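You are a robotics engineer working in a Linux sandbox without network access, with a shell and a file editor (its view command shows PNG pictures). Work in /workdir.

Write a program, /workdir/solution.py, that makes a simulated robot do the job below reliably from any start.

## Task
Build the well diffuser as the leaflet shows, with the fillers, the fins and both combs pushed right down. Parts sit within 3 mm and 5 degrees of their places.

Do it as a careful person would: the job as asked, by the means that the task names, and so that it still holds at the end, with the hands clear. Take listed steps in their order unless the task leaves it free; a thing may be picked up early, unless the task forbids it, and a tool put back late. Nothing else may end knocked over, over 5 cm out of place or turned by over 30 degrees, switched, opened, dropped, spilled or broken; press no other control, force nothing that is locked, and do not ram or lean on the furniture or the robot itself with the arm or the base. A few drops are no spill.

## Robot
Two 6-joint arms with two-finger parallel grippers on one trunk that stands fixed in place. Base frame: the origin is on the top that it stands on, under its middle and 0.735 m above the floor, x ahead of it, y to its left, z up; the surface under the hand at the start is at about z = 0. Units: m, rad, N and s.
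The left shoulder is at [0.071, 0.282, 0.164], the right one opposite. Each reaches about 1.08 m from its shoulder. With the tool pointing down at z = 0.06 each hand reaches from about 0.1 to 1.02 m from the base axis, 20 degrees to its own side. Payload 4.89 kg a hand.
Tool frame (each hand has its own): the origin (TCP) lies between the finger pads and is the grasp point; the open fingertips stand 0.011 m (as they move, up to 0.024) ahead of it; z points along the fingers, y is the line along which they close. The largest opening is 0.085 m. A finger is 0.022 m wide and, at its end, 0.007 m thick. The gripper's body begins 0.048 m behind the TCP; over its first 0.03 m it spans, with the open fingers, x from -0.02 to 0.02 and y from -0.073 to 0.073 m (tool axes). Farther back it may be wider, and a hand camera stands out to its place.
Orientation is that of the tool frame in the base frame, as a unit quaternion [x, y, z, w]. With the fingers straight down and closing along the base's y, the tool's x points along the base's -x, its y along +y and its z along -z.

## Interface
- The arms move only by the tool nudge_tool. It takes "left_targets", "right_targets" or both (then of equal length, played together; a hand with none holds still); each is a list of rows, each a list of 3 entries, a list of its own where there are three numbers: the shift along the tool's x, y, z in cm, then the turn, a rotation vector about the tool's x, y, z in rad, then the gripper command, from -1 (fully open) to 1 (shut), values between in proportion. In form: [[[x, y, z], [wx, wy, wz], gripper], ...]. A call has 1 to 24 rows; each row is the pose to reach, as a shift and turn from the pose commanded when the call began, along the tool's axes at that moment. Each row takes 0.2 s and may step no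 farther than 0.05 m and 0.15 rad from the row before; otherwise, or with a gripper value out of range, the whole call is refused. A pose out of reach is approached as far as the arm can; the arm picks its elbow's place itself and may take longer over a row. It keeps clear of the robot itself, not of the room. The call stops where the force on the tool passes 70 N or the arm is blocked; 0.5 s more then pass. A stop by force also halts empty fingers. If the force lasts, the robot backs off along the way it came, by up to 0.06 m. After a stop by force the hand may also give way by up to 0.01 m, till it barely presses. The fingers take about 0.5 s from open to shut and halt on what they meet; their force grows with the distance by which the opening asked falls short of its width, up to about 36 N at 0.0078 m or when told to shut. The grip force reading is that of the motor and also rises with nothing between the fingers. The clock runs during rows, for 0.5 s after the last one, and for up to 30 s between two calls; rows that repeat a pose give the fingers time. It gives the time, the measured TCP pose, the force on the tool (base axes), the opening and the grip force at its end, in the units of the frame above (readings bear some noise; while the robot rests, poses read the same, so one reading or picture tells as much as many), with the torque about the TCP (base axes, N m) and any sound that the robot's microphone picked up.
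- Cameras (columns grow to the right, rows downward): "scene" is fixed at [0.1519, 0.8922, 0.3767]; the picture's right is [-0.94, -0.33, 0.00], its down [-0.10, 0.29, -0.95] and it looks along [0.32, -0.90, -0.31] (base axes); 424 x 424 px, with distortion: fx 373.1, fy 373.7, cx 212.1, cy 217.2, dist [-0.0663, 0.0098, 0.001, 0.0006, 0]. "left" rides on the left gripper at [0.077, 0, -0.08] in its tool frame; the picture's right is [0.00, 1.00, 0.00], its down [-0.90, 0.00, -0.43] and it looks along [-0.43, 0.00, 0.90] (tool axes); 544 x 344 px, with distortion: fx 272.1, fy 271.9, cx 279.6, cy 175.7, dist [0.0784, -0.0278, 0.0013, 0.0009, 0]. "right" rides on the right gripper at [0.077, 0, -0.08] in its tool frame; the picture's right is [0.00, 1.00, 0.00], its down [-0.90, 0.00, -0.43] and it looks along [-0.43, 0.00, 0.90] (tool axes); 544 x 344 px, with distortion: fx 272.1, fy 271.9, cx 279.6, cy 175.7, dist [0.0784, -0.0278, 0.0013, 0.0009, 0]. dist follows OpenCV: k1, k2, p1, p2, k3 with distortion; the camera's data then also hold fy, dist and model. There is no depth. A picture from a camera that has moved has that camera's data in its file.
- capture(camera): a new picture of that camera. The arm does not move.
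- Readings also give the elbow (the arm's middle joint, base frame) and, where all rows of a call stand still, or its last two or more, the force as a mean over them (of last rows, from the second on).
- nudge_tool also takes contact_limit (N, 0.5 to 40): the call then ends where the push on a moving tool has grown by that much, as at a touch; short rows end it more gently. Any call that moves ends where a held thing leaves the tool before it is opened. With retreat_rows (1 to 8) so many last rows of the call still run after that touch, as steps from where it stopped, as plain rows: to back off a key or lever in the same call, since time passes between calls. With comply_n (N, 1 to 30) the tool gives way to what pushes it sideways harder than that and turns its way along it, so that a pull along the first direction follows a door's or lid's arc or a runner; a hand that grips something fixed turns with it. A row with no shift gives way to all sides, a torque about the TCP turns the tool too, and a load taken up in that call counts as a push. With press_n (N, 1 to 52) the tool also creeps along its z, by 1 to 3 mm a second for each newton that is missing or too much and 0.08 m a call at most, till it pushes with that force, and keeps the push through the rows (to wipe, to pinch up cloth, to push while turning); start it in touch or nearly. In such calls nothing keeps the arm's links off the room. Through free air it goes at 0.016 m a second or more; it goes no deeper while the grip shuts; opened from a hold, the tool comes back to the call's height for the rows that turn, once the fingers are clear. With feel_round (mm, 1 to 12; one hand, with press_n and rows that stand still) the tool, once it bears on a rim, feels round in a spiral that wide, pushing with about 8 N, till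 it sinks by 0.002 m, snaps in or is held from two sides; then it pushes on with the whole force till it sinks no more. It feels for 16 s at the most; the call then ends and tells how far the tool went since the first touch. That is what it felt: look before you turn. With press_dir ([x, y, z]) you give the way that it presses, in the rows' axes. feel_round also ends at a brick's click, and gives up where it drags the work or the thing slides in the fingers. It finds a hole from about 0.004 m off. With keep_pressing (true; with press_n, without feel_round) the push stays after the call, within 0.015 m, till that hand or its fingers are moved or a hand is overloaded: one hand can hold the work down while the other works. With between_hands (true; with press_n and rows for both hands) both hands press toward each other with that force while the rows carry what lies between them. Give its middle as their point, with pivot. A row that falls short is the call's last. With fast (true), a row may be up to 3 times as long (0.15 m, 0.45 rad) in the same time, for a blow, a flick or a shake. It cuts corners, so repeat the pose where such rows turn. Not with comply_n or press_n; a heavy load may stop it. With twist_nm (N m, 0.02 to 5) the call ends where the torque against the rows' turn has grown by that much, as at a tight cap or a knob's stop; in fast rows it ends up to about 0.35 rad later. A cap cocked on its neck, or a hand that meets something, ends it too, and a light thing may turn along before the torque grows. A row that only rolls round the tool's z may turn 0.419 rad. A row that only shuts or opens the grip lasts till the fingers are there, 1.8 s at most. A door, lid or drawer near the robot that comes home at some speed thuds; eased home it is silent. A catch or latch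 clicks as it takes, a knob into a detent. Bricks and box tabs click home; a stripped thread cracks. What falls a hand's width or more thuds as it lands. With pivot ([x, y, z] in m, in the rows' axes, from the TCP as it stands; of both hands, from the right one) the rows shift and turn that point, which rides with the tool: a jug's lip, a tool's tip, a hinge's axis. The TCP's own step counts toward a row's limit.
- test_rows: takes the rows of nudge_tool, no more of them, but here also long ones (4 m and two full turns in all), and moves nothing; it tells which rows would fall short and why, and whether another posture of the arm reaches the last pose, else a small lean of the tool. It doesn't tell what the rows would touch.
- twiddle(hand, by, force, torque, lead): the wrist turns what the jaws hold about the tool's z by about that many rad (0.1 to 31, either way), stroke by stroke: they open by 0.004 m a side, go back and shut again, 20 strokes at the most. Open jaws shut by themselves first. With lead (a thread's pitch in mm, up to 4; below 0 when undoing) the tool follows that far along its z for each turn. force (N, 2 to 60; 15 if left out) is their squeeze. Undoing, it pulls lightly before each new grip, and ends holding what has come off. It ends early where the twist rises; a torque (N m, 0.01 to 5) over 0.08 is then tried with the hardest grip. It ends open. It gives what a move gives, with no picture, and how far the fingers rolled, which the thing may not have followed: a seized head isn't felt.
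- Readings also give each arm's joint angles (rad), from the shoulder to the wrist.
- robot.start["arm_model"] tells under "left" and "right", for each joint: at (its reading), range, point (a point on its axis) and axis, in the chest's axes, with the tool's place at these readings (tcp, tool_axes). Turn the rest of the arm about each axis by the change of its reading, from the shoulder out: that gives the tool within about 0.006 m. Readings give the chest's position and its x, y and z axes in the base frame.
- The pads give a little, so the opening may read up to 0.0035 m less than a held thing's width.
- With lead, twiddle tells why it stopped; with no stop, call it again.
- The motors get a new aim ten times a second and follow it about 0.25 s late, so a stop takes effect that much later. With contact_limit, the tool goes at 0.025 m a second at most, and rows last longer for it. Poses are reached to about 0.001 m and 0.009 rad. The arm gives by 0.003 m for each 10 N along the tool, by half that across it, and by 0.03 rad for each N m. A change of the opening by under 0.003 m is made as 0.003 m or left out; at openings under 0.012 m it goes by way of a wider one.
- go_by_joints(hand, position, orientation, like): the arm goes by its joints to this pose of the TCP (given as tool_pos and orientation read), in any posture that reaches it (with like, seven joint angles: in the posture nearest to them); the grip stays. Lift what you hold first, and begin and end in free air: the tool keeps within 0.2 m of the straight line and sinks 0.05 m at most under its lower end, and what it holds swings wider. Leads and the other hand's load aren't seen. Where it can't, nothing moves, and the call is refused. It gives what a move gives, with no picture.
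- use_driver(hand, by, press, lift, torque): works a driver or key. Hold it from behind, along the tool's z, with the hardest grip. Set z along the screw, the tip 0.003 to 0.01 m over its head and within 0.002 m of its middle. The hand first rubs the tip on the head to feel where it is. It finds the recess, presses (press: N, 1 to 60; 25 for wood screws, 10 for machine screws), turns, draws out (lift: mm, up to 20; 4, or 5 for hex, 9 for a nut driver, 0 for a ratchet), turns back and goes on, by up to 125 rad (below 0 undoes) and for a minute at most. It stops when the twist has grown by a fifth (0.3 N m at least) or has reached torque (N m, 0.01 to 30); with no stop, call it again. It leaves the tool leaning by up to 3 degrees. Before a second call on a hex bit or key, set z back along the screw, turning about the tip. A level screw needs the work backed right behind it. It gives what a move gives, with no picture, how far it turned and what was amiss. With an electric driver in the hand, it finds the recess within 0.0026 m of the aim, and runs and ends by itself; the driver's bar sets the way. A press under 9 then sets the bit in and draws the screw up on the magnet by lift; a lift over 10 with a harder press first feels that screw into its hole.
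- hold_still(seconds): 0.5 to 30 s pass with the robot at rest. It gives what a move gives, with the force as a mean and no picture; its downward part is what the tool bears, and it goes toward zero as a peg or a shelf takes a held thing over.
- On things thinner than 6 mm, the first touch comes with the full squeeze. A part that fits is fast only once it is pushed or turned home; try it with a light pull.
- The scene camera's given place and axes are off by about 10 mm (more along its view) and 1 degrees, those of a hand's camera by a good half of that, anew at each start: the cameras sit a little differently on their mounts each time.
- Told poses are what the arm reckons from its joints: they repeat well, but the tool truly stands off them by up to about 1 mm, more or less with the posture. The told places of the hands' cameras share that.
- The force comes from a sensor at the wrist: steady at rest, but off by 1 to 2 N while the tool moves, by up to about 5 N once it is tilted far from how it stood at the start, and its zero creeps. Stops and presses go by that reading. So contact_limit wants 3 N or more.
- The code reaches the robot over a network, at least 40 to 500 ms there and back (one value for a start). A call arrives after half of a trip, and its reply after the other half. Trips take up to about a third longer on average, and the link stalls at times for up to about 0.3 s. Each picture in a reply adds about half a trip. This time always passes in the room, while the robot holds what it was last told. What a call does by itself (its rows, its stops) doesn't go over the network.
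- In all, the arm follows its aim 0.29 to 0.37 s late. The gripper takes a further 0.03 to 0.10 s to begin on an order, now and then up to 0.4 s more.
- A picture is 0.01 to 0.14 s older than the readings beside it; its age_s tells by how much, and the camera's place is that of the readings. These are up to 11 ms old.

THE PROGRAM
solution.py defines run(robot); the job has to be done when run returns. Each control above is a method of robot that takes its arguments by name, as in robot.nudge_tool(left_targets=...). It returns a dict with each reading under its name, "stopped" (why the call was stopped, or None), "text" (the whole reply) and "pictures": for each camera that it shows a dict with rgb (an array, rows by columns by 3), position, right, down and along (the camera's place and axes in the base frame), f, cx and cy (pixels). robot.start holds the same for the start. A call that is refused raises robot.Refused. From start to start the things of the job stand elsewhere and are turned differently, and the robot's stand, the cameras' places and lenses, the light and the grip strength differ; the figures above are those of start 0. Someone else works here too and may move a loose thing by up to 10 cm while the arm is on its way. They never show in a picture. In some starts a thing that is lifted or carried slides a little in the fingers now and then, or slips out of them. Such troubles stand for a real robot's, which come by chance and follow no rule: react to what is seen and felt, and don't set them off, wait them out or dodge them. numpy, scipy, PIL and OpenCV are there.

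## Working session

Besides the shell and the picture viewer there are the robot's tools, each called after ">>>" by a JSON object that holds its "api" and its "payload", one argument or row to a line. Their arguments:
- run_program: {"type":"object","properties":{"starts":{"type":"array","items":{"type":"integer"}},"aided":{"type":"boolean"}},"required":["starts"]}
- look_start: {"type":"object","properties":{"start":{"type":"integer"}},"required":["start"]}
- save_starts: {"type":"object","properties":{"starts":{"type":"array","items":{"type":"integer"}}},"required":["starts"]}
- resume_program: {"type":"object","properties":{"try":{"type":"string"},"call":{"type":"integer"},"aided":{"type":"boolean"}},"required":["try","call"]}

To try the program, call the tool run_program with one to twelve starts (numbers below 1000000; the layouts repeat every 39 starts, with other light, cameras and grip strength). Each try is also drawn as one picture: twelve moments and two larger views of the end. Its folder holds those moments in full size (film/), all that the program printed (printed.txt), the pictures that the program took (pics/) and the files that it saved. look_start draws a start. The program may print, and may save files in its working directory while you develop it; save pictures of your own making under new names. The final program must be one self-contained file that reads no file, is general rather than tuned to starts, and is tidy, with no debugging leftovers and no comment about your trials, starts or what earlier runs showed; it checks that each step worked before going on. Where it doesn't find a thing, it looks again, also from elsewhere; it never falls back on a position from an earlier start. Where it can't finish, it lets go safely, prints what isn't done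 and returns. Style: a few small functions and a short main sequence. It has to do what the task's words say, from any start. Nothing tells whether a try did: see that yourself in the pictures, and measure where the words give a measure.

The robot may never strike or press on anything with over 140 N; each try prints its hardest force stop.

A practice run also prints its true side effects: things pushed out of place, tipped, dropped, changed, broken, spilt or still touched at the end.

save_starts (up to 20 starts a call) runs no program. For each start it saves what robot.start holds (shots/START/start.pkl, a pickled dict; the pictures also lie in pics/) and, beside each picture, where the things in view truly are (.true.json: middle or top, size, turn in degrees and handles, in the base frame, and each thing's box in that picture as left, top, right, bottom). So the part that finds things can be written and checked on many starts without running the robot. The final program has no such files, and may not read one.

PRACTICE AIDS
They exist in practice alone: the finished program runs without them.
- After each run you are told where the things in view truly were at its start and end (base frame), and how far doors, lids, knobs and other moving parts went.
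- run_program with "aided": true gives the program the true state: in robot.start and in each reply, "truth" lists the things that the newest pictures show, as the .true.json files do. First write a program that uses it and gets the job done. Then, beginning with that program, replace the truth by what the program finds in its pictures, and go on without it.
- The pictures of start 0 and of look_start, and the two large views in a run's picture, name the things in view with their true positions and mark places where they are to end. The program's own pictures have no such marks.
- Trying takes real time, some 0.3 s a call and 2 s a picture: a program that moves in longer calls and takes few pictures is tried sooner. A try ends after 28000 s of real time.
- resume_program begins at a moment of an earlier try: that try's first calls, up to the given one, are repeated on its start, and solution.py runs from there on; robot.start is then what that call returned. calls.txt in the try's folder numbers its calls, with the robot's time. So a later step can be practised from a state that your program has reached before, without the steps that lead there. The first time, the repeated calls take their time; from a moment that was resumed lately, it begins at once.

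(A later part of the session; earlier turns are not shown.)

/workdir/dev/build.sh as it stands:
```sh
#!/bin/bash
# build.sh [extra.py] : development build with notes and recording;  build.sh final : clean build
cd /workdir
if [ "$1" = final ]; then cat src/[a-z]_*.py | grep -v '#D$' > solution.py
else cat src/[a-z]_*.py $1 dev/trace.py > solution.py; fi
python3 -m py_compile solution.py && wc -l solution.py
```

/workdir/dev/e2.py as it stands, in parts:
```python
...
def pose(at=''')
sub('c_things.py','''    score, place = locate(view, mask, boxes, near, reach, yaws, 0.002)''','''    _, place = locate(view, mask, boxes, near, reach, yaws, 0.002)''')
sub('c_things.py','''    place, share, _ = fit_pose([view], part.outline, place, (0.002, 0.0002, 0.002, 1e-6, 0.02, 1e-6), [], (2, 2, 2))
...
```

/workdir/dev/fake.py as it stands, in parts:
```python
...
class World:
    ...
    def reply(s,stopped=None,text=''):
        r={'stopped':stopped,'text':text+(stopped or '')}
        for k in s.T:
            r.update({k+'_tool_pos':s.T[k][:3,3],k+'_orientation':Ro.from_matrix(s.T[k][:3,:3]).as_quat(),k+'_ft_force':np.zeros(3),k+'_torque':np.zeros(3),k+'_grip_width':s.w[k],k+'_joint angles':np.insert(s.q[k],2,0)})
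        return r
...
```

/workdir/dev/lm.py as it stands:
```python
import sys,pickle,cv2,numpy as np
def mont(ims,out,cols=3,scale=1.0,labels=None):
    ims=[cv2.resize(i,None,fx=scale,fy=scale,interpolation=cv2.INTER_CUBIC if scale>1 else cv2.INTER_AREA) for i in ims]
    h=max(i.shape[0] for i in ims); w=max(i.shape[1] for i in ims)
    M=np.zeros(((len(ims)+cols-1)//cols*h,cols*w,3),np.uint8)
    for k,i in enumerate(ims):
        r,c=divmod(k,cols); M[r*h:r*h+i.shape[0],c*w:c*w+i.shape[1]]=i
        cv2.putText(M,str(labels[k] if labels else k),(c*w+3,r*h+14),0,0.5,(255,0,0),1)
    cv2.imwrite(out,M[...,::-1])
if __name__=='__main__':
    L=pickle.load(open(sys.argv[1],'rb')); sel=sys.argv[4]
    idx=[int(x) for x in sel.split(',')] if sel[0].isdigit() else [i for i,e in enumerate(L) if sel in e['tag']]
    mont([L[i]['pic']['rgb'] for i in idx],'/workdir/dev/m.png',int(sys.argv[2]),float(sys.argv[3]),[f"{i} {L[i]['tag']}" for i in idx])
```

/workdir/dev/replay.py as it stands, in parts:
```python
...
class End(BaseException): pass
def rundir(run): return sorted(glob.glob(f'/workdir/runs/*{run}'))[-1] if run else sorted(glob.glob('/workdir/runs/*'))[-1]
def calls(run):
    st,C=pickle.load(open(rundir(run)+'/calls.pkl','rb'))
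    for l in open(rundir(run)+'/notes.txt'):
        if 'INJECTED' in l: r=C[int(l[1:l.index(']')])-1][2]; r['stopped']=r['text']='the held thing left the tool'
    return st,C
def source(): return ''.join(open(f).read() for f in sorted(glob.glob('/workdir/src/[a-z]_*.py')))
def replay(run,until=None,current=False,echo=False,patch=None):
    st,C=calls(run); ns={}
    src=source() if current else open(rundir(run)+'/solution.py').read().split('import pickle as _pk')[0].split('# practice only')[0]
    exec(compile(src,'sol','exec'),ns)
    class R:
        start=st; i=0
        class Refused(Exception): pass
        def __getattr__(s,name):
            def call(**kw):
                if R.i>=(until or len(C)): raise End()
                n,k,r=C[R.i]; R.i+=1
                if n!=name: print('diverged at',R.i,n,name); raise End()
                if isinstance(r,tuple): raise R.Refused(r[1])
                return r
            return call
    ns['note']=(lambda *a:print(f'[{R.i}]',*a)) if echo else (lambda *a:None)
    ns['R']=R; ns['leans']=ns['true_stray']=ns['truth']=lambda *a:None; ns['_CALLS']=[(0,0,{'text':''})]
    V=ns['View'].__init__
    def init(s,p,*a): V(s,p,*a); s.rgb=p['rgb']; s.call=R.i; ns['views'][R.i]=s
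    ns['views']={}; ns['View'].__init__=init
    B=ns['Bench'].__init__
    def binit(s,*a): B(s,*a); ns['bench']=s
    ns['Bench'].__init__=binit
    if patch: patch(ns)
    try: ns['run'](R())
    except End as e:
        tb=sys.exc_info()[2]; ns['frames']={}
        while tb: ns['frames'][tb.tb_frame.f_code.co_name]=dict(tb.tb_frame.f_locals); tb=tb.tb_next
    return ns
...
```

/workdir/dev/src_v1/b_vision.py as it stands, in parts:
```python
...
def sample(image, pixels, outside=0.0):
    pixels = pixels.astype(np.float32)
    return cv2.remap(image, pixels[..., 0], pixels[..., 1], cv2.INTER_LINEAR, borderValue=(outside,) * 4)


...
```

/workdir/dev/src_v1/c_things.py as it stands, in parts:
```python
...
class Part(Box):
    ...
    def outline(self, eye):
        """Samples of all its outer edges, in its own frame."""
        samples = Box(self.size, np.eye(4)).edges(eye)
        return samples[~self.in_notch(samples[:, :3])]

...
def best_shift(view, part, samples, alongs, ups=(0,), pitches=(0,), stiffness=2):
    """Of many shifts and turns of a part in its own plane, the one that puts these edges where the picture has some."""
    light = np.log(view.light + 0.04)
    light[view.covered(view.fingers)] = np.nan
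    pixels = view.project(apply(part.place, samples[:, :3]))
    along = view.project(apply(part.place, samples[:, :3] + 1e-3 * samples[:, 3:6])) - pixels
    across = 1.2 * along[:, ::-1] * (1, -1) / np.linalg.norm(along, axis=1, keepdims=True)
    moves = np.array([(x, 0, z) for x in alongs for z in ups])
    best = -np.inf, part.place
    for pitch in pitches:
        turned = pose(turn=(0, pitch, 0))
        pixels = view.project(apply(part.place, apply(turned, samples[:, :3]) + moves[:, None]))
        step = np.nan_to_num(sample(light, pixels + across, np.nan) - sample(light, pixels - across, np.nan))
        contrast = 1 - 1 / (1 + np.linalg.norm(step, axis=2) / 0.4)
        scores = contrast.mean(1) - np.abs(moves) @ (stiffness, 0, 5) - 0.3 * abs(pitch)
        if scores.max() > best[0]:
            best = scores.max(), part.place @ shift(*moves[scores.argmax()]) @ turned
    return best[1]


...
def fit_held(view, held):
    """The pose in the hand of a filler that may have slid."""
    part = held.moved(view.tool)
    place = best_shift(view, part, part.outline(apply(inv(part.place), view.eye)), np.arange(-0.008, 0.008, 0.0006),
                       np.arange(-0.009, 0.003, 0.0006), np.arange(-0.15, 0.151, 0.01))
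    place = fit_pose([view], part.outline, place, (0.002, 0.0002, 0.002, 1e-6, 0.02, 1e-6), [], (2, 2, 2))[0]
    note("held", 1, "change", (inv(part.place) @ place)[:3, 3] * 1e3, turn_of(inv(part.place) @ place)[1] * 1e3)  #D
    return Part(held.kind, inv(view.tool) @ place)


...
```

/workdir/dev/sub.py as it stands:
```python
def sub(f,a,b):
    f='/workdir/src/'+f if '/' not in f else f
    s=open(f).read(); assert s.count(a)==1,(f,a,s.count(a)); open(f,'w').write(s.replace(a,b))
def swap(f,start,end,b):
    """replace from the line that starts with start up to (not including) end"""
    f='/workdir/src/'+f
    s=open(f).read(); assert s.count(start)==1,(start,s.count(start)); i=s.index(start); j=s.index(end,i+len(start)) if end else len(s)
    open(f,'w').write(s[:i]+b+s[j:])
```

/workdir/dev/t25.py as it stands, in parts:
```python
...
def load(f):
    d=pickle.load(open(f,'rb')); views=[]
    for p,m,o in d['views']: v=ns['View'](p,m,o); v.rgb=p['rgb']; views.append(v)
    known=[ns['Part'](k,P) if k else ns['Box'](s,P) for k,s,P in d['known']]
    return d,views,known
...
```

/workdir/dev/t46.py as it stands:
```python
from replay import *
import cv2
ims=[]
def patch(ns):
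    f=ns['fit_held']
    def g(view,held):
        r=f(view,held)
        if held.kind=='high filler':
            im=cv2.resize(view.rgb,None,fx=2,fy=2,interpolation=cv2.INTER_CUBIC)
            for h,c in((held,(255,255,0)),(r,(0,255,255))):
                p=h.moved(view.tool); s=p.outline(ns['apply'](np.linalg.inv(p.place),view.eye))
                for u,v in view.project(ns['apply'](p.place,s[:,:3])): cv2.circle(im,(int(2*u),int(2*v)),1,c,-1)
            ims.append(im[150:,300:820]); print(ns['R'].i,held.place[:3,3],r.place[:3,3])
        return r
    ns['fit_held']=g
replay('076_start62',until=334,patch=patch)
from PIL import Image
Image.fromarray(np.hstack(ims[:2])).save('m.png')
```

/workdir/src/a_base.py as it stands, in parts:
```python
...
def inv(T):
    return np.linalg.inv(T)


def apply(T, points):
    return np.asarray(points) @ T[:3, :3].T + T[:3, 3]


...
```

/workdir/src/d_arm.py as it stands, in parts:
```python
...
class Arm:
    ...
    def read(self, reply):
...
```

View /workdir/dev/m.png

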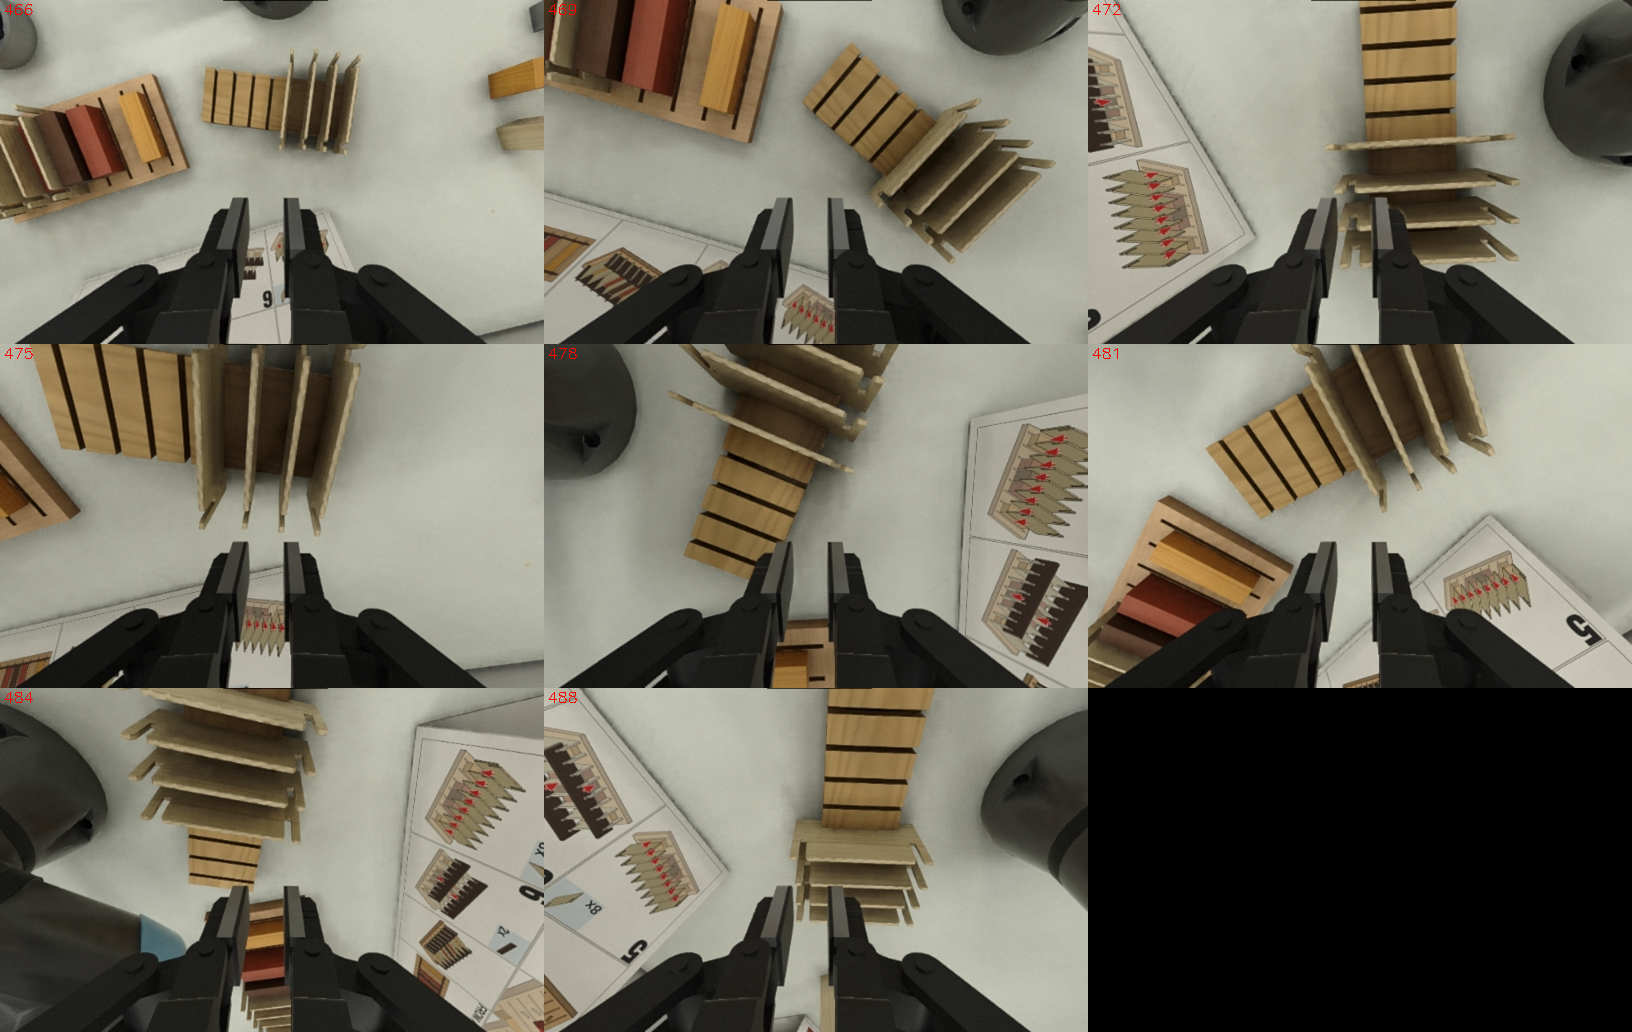

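```bash
cd /workdir/dev; export OMP_NUM_THREADS=1 OPENBLAS_NUM_THREADS=1; sed -i "s/split('# practice only')/split('# practice only: let go')/" replay.py; rm m.png; python3 t46.py
```

```text
316 [-0.03  0.    0.04] [-0.02 -0.    0.04]
324 [-0.02 -0.    0.04] [-0.01 -0.    0.04]
333 [-0.01 -0.    0.04] [-0.01 -0.    0.04]
```

View /workdir/dev/m.png

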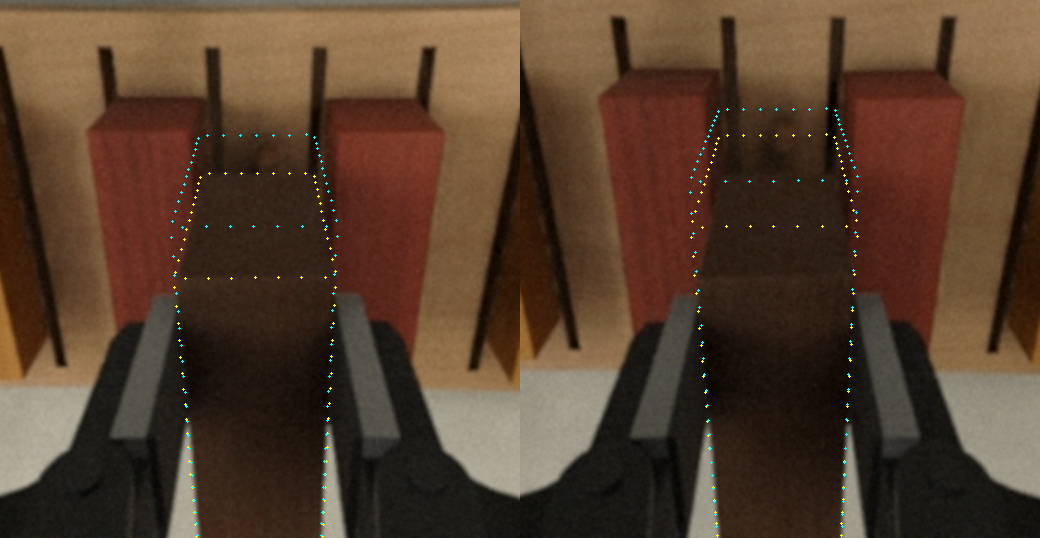

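```bash
cd /workdir/dev; cat held.py | head -40; python3 - <<'E'
import glob,re,numpy as np
np.set_printoptions(precision=1,suppress=True,linewidth=200)
def nums(s): return [float(x) for x in re.findall(r'-?\d+\.?\d*(?:e-?\d+)?',s)]
R=[]
for f in sorted(glob.glob('../runs/0[5-7]*/notes.txt')):
    L=open(f,errors='ignore').read().split('\n'); kind=None
    for i,l in enumerate(L):
        if ' == ' in l: kind=l.split()[2]
        if '] held' in l:
            n=nums(l.split('change')[1]); lo=next((x for x in L[i+1:i+4] if 'lowered' in x),None)
            if lo: R.append((f.split('/')[2],l.split()[0],kind,np.array(n),nums(lo.split('off')[1])[2]))
print(len(R))
for k in('low','middling','high'):
    A=np.array([r[3] for r in R if r[2]==k]); print(k,len(A),np.percentile(A,[5,50,95],axis=0).T.ravel())
for r in R:
    if abs(r[3][0])>2 or r[4]>4 or abs(r[3][3])>40: print(*r)
E
```

```text
"""collect in-hand pictures: list of dict(run, call, pic, mount, width, held kind/place, truth in tool frame)"""
from replay import *
import cv2,sys
def collect(run):
    got=[]
    def patch(ns):
        f=ns['fit_held']; ns['truth']=lambda *a:None; ns['_CALLS']=[(0,0,{'text':''})]
        def g(view,held,*a):
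            r=C[view.call-1][2]; T=[t for t in r.get('truth',[]) if held.kind.split()[-1] in t['name']]
            t=min(T,key=lambda t:np.linalg.norm(t['centre']-view.tool[:3,3])) if T else None
            got.append(dict(run=run,call=view.call,pic=list(r['pictures'].values())[0],mount=view.mount,kind=held.kind,place=held.place,truth=t,board=ns['bench'].board))
            return f(view,held,*a)
        ns['fit_held']=g
    C=calls(run)[1]; replay(run,patch=patch); return got
if __name__=='__main__':
    D=pickle.load(open('held.pkl','rb')) if os.path.exists('held.pkl') else []
    for r in sys.argv[1:]: D+=collect(r)
    pickle.dump(D,open('held.pkl','wb')); print(len(D))
349
low 140 [ -1.1   0.1   1.   -0.5  -0.    0.4  -2.8  -1.3  -0.4 -28.5  -0.8  15.4]
middling 137 [ -1.    0.    1.1  -0.4   0.    0.4  -3.7  -1.4  -0.5 -22.7   1.1  26.7]
high 72 [ -1.5  -0.1   1.1  -0.4   0.    0.3  -1.7  -1.1  -0.2 -21.1   0.2  16.6]
058_start113 [142] low [ 0.8 -0.3 -1.3 24.2] 9.6
058_start113 [261] middling [-0.8 -0.2 -3.4 94.6] 0.292
058_start114 [94] low [ 0.9 -0.2 -1.2  3.1] 12.5
058_start120 [133] low [  0.2   0.3  -3.4 -96. ] 0.53
060_start124 [130] middling [ 0.5  0.  -1.   5.9] 13.3
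060_start124 [194] high [ 1.4  0.7 -1.  -7.8] 12.9
060_start126 [165] high [ 0.4  0.2 -1.  -4.9] 5.7
061_start136 [67] low [-1.4 -0.2 -3.1 -7.4] 9.4
061_start141 [64] low [-1.7 -0.4 -1.8 15.2] 9.9
070_start152 [90] low [ 1.7  0.2 -0.8  7.9] 10.3
070_start152 [228] high [-0.1 -0.3 -1.1 51. ] 0.765
070_start153 [90] low [  0.5   0.2  -1.8 -42.7] -0.072
075_start19 [162] low [ -9.3  -0.1  -2.1 -41.8] 12.5
075_start19 [169] low [  0.8  -0.1   0.9 -40.9] 12.3
075_start19 [177] low [-0.9  0.   1.6  9.2] 12.1
075_start19 [186] low [  0.7  -0.   -0.2 -16.7] 12.0
075_start3 [267] middling [-1.7 -0.4 -1.1  0.3] 10.0
075_start30 [295] middling [ -2.2  -0.3  -5.5 -45.8] -0.017
076_start62 [316] high [-9.8 -0.1 -1.6  4.5] 12.7
076_start62 [324] high [ -6.9   0.   -0.7 -32.7] 12.6
076_start62 [333] high [ -1.6   0.    0.  -31.7] 12.8
076_start62 [342] high [ -0.7  -0.    2.4 -16.1] 12.6
```

```bash
cd /workdir/dev; export OMP_NUM_THREADS=1 OPENBLAS_NUM_THREADS=1; cat > t47.py <<'E'
from replay import *
import multiprocessing as mp
from held import collect
def first(run):
    got=[]
    def patch(ns):
        f=ns['fit_held']
        def g(view,held):
            r=C[view.call-1][2]; out=f(view,held)
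            got.append(dict(run=run,call=view.call,pic={k:v for k,v in list(r['pictures'].values())[0].items()},mount=view.mount,kind=held.kind,place=held.place,old=out.place,width=r[C[view.call-1][1]['camera']+'_grip_width']))
            return out
        ns['fit_held']=g
    C=calls(run)[1]
    end=next((int(l[1:l.index(']')]) for l in open(rundir(run)+'/notes.txt') if '== fin' in l),None)
    try: replay(run,until=end,patch=patch)
    except Exception as e: print(run,e)
    return got
runs=['076_start62','075_start19','075_start30','075_start3','075_start12','076_start97','076_start136','075_start58','070_start152','070_start153','072_start156','072_start157','072_start158','072_start159','072_start160','072_start161']
with mp.get_context('fork').Pool(2) as p: D=sum(p.map(first,runs,1),[])
pickle.dump(D,open('held2.pkl','wb')); print(len(D))
E
time timeout 570 python3 t47.py; python3 -c "
import pickle,collections
D=pickle.load(open('held.pkl','rb')); print(collections.Counter((d['kind'],d['truth'] is not None) for d in D))"; grep -n "class View" -A62 ../src/b_vision.py | grep -n "fingers\|light" 
```

```text
0
Counter({('fin', True): 25, ('comb', True): 7, ('low filler', True): 6, ('middling filler', True): 6, ('high filler', True): 3})
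2:76-    """A picture from a hand's camera, in linear light and balanced on the bench top."""
11:85-        self.fingers = [box.moved(self.tool) for box in finger_boxes(opening)]
12:86-        light = (picture["rgb"].astype(np.float32) / 255) ** GAMMA + 1e-3
13:87-        red, green, blue = cv2.split(np.log(cv2.blur(light, (3, 3))))
17:91-        self.light = cv2.GaussianBlur(light / np.exp(self.white[2] + (*self.white[:1], 0, self.white[1])), (0, 0), 0.6)
18:92-        self.light = self.light.astype(np.float32)
real	0m55.729s
user	1m40.500s
sys	0m5.165s
```

```bash
cd /workdir/dev; export OMP_NUM_THREADS=1 OPENBLAS_NUM_THREADS=1; sed -i "s/    end=next((int(l\[1:l.index(\']\')\]) for l in open(rundir(run)+'\/notes.txt') if '== fin' in l),None)/    end=next((int(l[1:l.index(']')]) for l in open(rundir(run)+'\/notes.txt') if '== fin' in l),None)/" t47.py; python3 - <<'E'
from replay import *
def patch(ns):
    f=ns['fit_held']
    def g(view,held):
        print(view.call, C[view.call-1][0], C[view.call-1][1], list(C[view.call-1][2])[:30]); raise End()
    ns['fit_held']=g
C=calls('072_start156')[1]; replay('072_start156',patch=patch)
E
```

```text
63 capture {'camera': 'right'} ['stopped', 'text', 'taken', 'pictures']
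```

```bash
cd /workdir/dev; export OMP_NUM_THREADS=1 OPENBLAS_NUM_THREADS=1; sed -i "s/,width=r\[C\[view.call-1\]\[1\]\['camera'\]+'_grip_width'\]//" t47.py; time timeout 570 python3 t47.py; cat > t48.py <<'E'
from replay import *
ns={}; exec(source(),ns); ns['note']=lambda *a:None
D=pickle.load(open('held2.pkl','rb')); inv=np.linalg.inv
def ch(a,b): d=inv(a)@b; return np.array([d[0,3]*1e3,d[2,3]*1e3,ns['turn_of'](d)[1]*1e3])
N=[];rng=np.random.default_rng(0);E=[]
for d in D:
    v=ns['View'](d['pic'],d['mount'],0.0285); h=ns['Part'](d['kind'],d['place']); new=ns['fit_held'](v,h).place
    o,n=ch(d['place'],d['old']),ch(d['place'],new); N.append(n)
    if np.abs((o-n)/(0.8,1,20)).max()>1: print(d['run'],d['call'],d['kind'],'grip',inv(d['place'])[0,3].round(3),'old',o,'new',n)
    if abs(n[0])<2.5:
      for _ in range(2):
        p=ns['pose']((rng.uniform(-.006,.006),0,rng.uniform(0,0.005)),(0,rng.uniform(-.08,.08),0))
        e=ch(new,ns['fit_held'](v,ns['Part'](d['kind'],new@p)).place); E.append(e)
        if abs(e[0])>1.5: print('   perturbed',d['run'],d['call'],d['kind'],p[:3,3]*1e3,e)
print(np.percentile(np.abs(N),[50,90,100],axis=0).T.ravel(),np.percentile(np.abs(E),[50,90,100],axis=0).T.ravel())
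E
time python3 t48.py
```

```text
real	9m30.083s
user	0m0.230s
sys	0m0.051s
Traceback (most recent call last):
  File "/workdir/dev/t48.py", line 15, in <module>
    print(np.percentile(np.abs(N),[50,90,100],axis=0).T.ravel(),np.percentile(np.abs(E),[50,90,100],axis=0).T.ravel())
          ~~~~~~~~~~~~~^^^^^^^^^^^^^^^^^^^^^^^^^^^^^^
IndexError: index -1 is out of bounds for axis 0 with size 0

real	0m1.130s
user	0m0.695s
sys	0m0.171s
```

```bash
cd /workdir/dev; pkill -f t47.py; export OMP_NUM_THREADS=1 OPENBLAS_NUM_THREADS=1; mkdir -p h2; python3 - <<'E'
s=open('t47.py').read()
s=s[:s.index("runs=[")]+"run=sys.argv[1]; D=first(run); pickle.dump(D,open(f'h2/{run}.pkl','wb')); print(run,len(D),end='; ')\n"
open('t47.py','w').write(s)
s=open('t48.py').read().replace("D=pickle.load(open('held2.pkl','rb'))","D=sum([pickle.load(open(f,'rb')) for f in sorted(glob.glob('h2/*.pkl'))],[])")
open('t48.py','w').write(s)
E
time (for r in 076_start62 075_start19 075_start30 075_start3 075_start12 076_start97 076_start136 075_start58 070_start152 070_start153 072_start156 072_start157 072_start158 072_start159; do timeout 100 python3 t47.py $r 2>&1 | tail -1; done); time python3 t48.py
```

```text
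076_start62 8; 075_start19 9; 075_start30 5; 075_start3 5; 075_start12 5; 076_start97 5; 076_start136 5; 075_start58 5; 070_start152 5; 070_start153 5; 072_start156 5; 072_start157 5; 072_start158 5; 072_start159 5; 072_start156 112 middling filler grip -0.0 old [-0.86 -2.09 -3.32] new [ -2.22  -6.8  -18.13]
   perturbed 075_start19 70 low filler [-3.87  0.    1.94] [ -7.49  -1.71 -89.22]
   perturbed 075_start19 169 low filler [-5.12  0.    0.35] [-11.17   0.66  29.55]
   perturbed 075_start19 169 low filler [1.61 0.   2.48] [ -7.69  -2.01 -69.92]
   perturbed 075_start19 186 low filler [-4.89  0.    2.89] [ -7.87  -1.42 -62.12]
076_start62 316 high filler grip -0.03 old [-9.77 -1.64  4.51] new [ 0.67 -1.82  0.25]
   perturbed 076_start62 316 high filler [-4.86  0.    0.02] [-10.35  -0.27 -16.2 ]
   perturbed 076_start62 316 high filler [5.89 0.   1.32] [-2.23  0.07 39.3 ]
076_start62 324 high filler grip -0.02 old [ -6.86  -0.75 -32.68] new [ -1.58 -10.15  34.3 ]
   perturbed 076_start62 324 high filler [-3.92  0.    2.93] [  -4.86    5.84 -101.44]
   perturbed 076_start62 324 high filler [2.6 0.  4.9] [-1.69  5.68  5.63]
076_start62 333 high filler grip -0.012 old [ -1.59   0.02 -31.74] new [-1.35  0.57 -3.65]
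   perturbed 076_start62 333 high filler [5.8  0.   4.19] [ 5.18  0.1  13.82]
   perturbed 076_start62 333 high filler [4.66 0.   3.16] [  3.92  -1.79 -73.86]
   perturbed 076_start62 342 high filler [0.34 0.   1.13] [-6.6  -6.48 36.97]
   perturbed 076_start62 342 high filler [-3.96  0.    2.89] [-6.61 -6.49 35.78]
[ 0.53  1.48  9.3   1.43  2.39 10.15  8.78 33.76 51.01] [  0.01   0.69  11.17   0.02   0.37   6.49   0.34  15.33 101.44]
real	4m39.419s
user	4m33.517s
sys	0m5.987s

real	0m52.937s
user	0m52.678s
sys	0m0.236s
```

```bash
cd /workdir/dev; export OMP_NUM_THREADS=1 OPENBLAS_NUM_THREADS=1; cat > t49.py <<'E'
from replay import *
inv=np.linalg.inv
D=sum([pickle.load(open(f,'rb')) for f in sorted(glob.glob('h2/*.pkl'))],[])
base=source()
A=[("step = np.nan_to_num(sample(light, pixels + across, np.nan) - sample(light, pixels - across, np.nan))","step = sample(light, pixels + across, np.nan) - sample(light, pixels - across, np.nan)"),
   ("scores = contrast.mean(1)","scores = np.nansum(contrast, 1) / (np.isfinite(contrast).sum(1) + 1)")]
def B(k): return [("place = best_shift(view, part, part.outline(apply(inv(part.place), view.eye)),","S = part.outline(apply(inv(part.place), view.eye)); S = np.vstack([S] + %d * [S[np.abs(S[:, 4]) > 0.5]]); place = best_shift(view, part, S,"%k)]
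def C(k): return [("np.arange(-0.15, 0.151, 0.01))","np.arange(-0.15, 0.151, 0.01), %g)"%k)]
V={'old':[],'A':A,'AB2':A+B(2),'AB4':A+B(4),'AB2C':A+B(2)+C(6),'B3':B(3)}
# the true hold: the first fit of a carry where it was small, else the hold as gripped
T={}
for i,d in enumerate(D):
    if i and D[i-1]['run']==d['run'] and np.allclose(D[i-1]['old'],d['place']): T[i]=T[i-1] if abs((inv(T[i-1])@d['place'])[0,3])>0.004 else d['old']
    else: T[i]=d['old'] if abs((inv(d['place'])@d['old'])[0,3])<0.004 else d['place']
for name in sys.argv[1:]:
    src=base
    for a,b in V[name]: assert a in src; src=src.replace(a,b)
    ns={}; exec(src,ns); ns['note']=lambda *a:None; rng=np.random.default_rng(0); E=[]; bad=[]
    for i,d in enumerate(D):
        v=ns['View'](d['pic'],d['mount'],0.0283)
        for k in range(4):
            p=ns['pose']((rng.uniform(-.005,.005),0,rng.uniform(0,0.005)),(0,rng.uniform(-.08,.08),0)) if k else ns['shift'](z=0.0012)
            e=inv(T[i])@ns['fit_held'](v,ns['Part'](d['kind'],T[i]@p)).place; e=np.array([e[0,3],e[2,3],ns['turn_of'](e)[1]])*1e3; E.append(e)
            if abs(e[0])>2: bad.append(f"{d['run'][9:]}/{d['call']}/{k}:{e[0]:.0f}")
    print(name,np.percentile(np.abs(E),[50,90,98],axis=0).T.ravel(),len(bad),' '.join(bad),flush=True)
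E
(python3 t49.py old A AB2 > /tmp/a.txt & python3 t49.py AB4 AB2C B3 > /tmp/b.txt; wait); cat /tmp/a.txt /tmp/b.txt
```

```text
old [ 0.01  0.74  9.59  0.02  0.64  2.09  0.32 16.51 92.44] 16 19/70/3:-8 19/162/0:-9 19/162/1:-9 19/162/2:-4 19/162/3:-9 19/169/2:-11 19/177/0:-10 19/177/1:-10 19/177/2:-10 19/186/3:-8 62/316/0:-10 62/316/1:-10 62/316/2:-10 62/316/3:-10 62/342/2:-4 62/342/3:2
A [ 0.01  0.69  1.43  0.03  1.01  1.81  0.37 24.32 92.52] 0 
AB2 [ 0.01  0.68  1.42  0.03  1.09  1.82  0.36 24.33 92.66] 2 62/342/0:-4 62/342/2:-4
AB4 [ 0.01  0.71  1.41  0.03  1.13  1.79  0.4  26.23 92.6 ] 0 
AB2C [ 0.01  0.66  1.37  0.03  1.09  1.82  0.36 24.33 92.62] 0 
B3 [ 0.01  0.96  8.43  0.02  1.19  2.07  0.35 25.5  92.65] 14 19/70/0:-9 19/70/1:-9 19/70/2:-7 19/70/3:-8 19/162/1:-9 19/169/2:-12 19/177/2:-10 136/74/0:-7 136/74/2:-7 136/74/3:-7 62/316/1:-10 62/316/3:-10 62/342/0:-4 62/342/2:-4
```

```bash
cd /workdir/dev; cat > e1.py <<'E'
from sub import *
sub('c_things.py',"step = np.nan_to_num(sample(light, pixels + across, np.nan) - sample(light, pixels - across, np.nan))","step = sample(light, pixels + across, np.nan) - sample(light, pixels - across, np.nan)")
sub('c_things.py',"scores = contrast.mean(1)","scores = np.nansum(contrast, 1) / (np.isfinite(contrast).sum(1) + 1)")
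E
python3 e1.py; ./build.sh
```

```text
1743 solution.py
```

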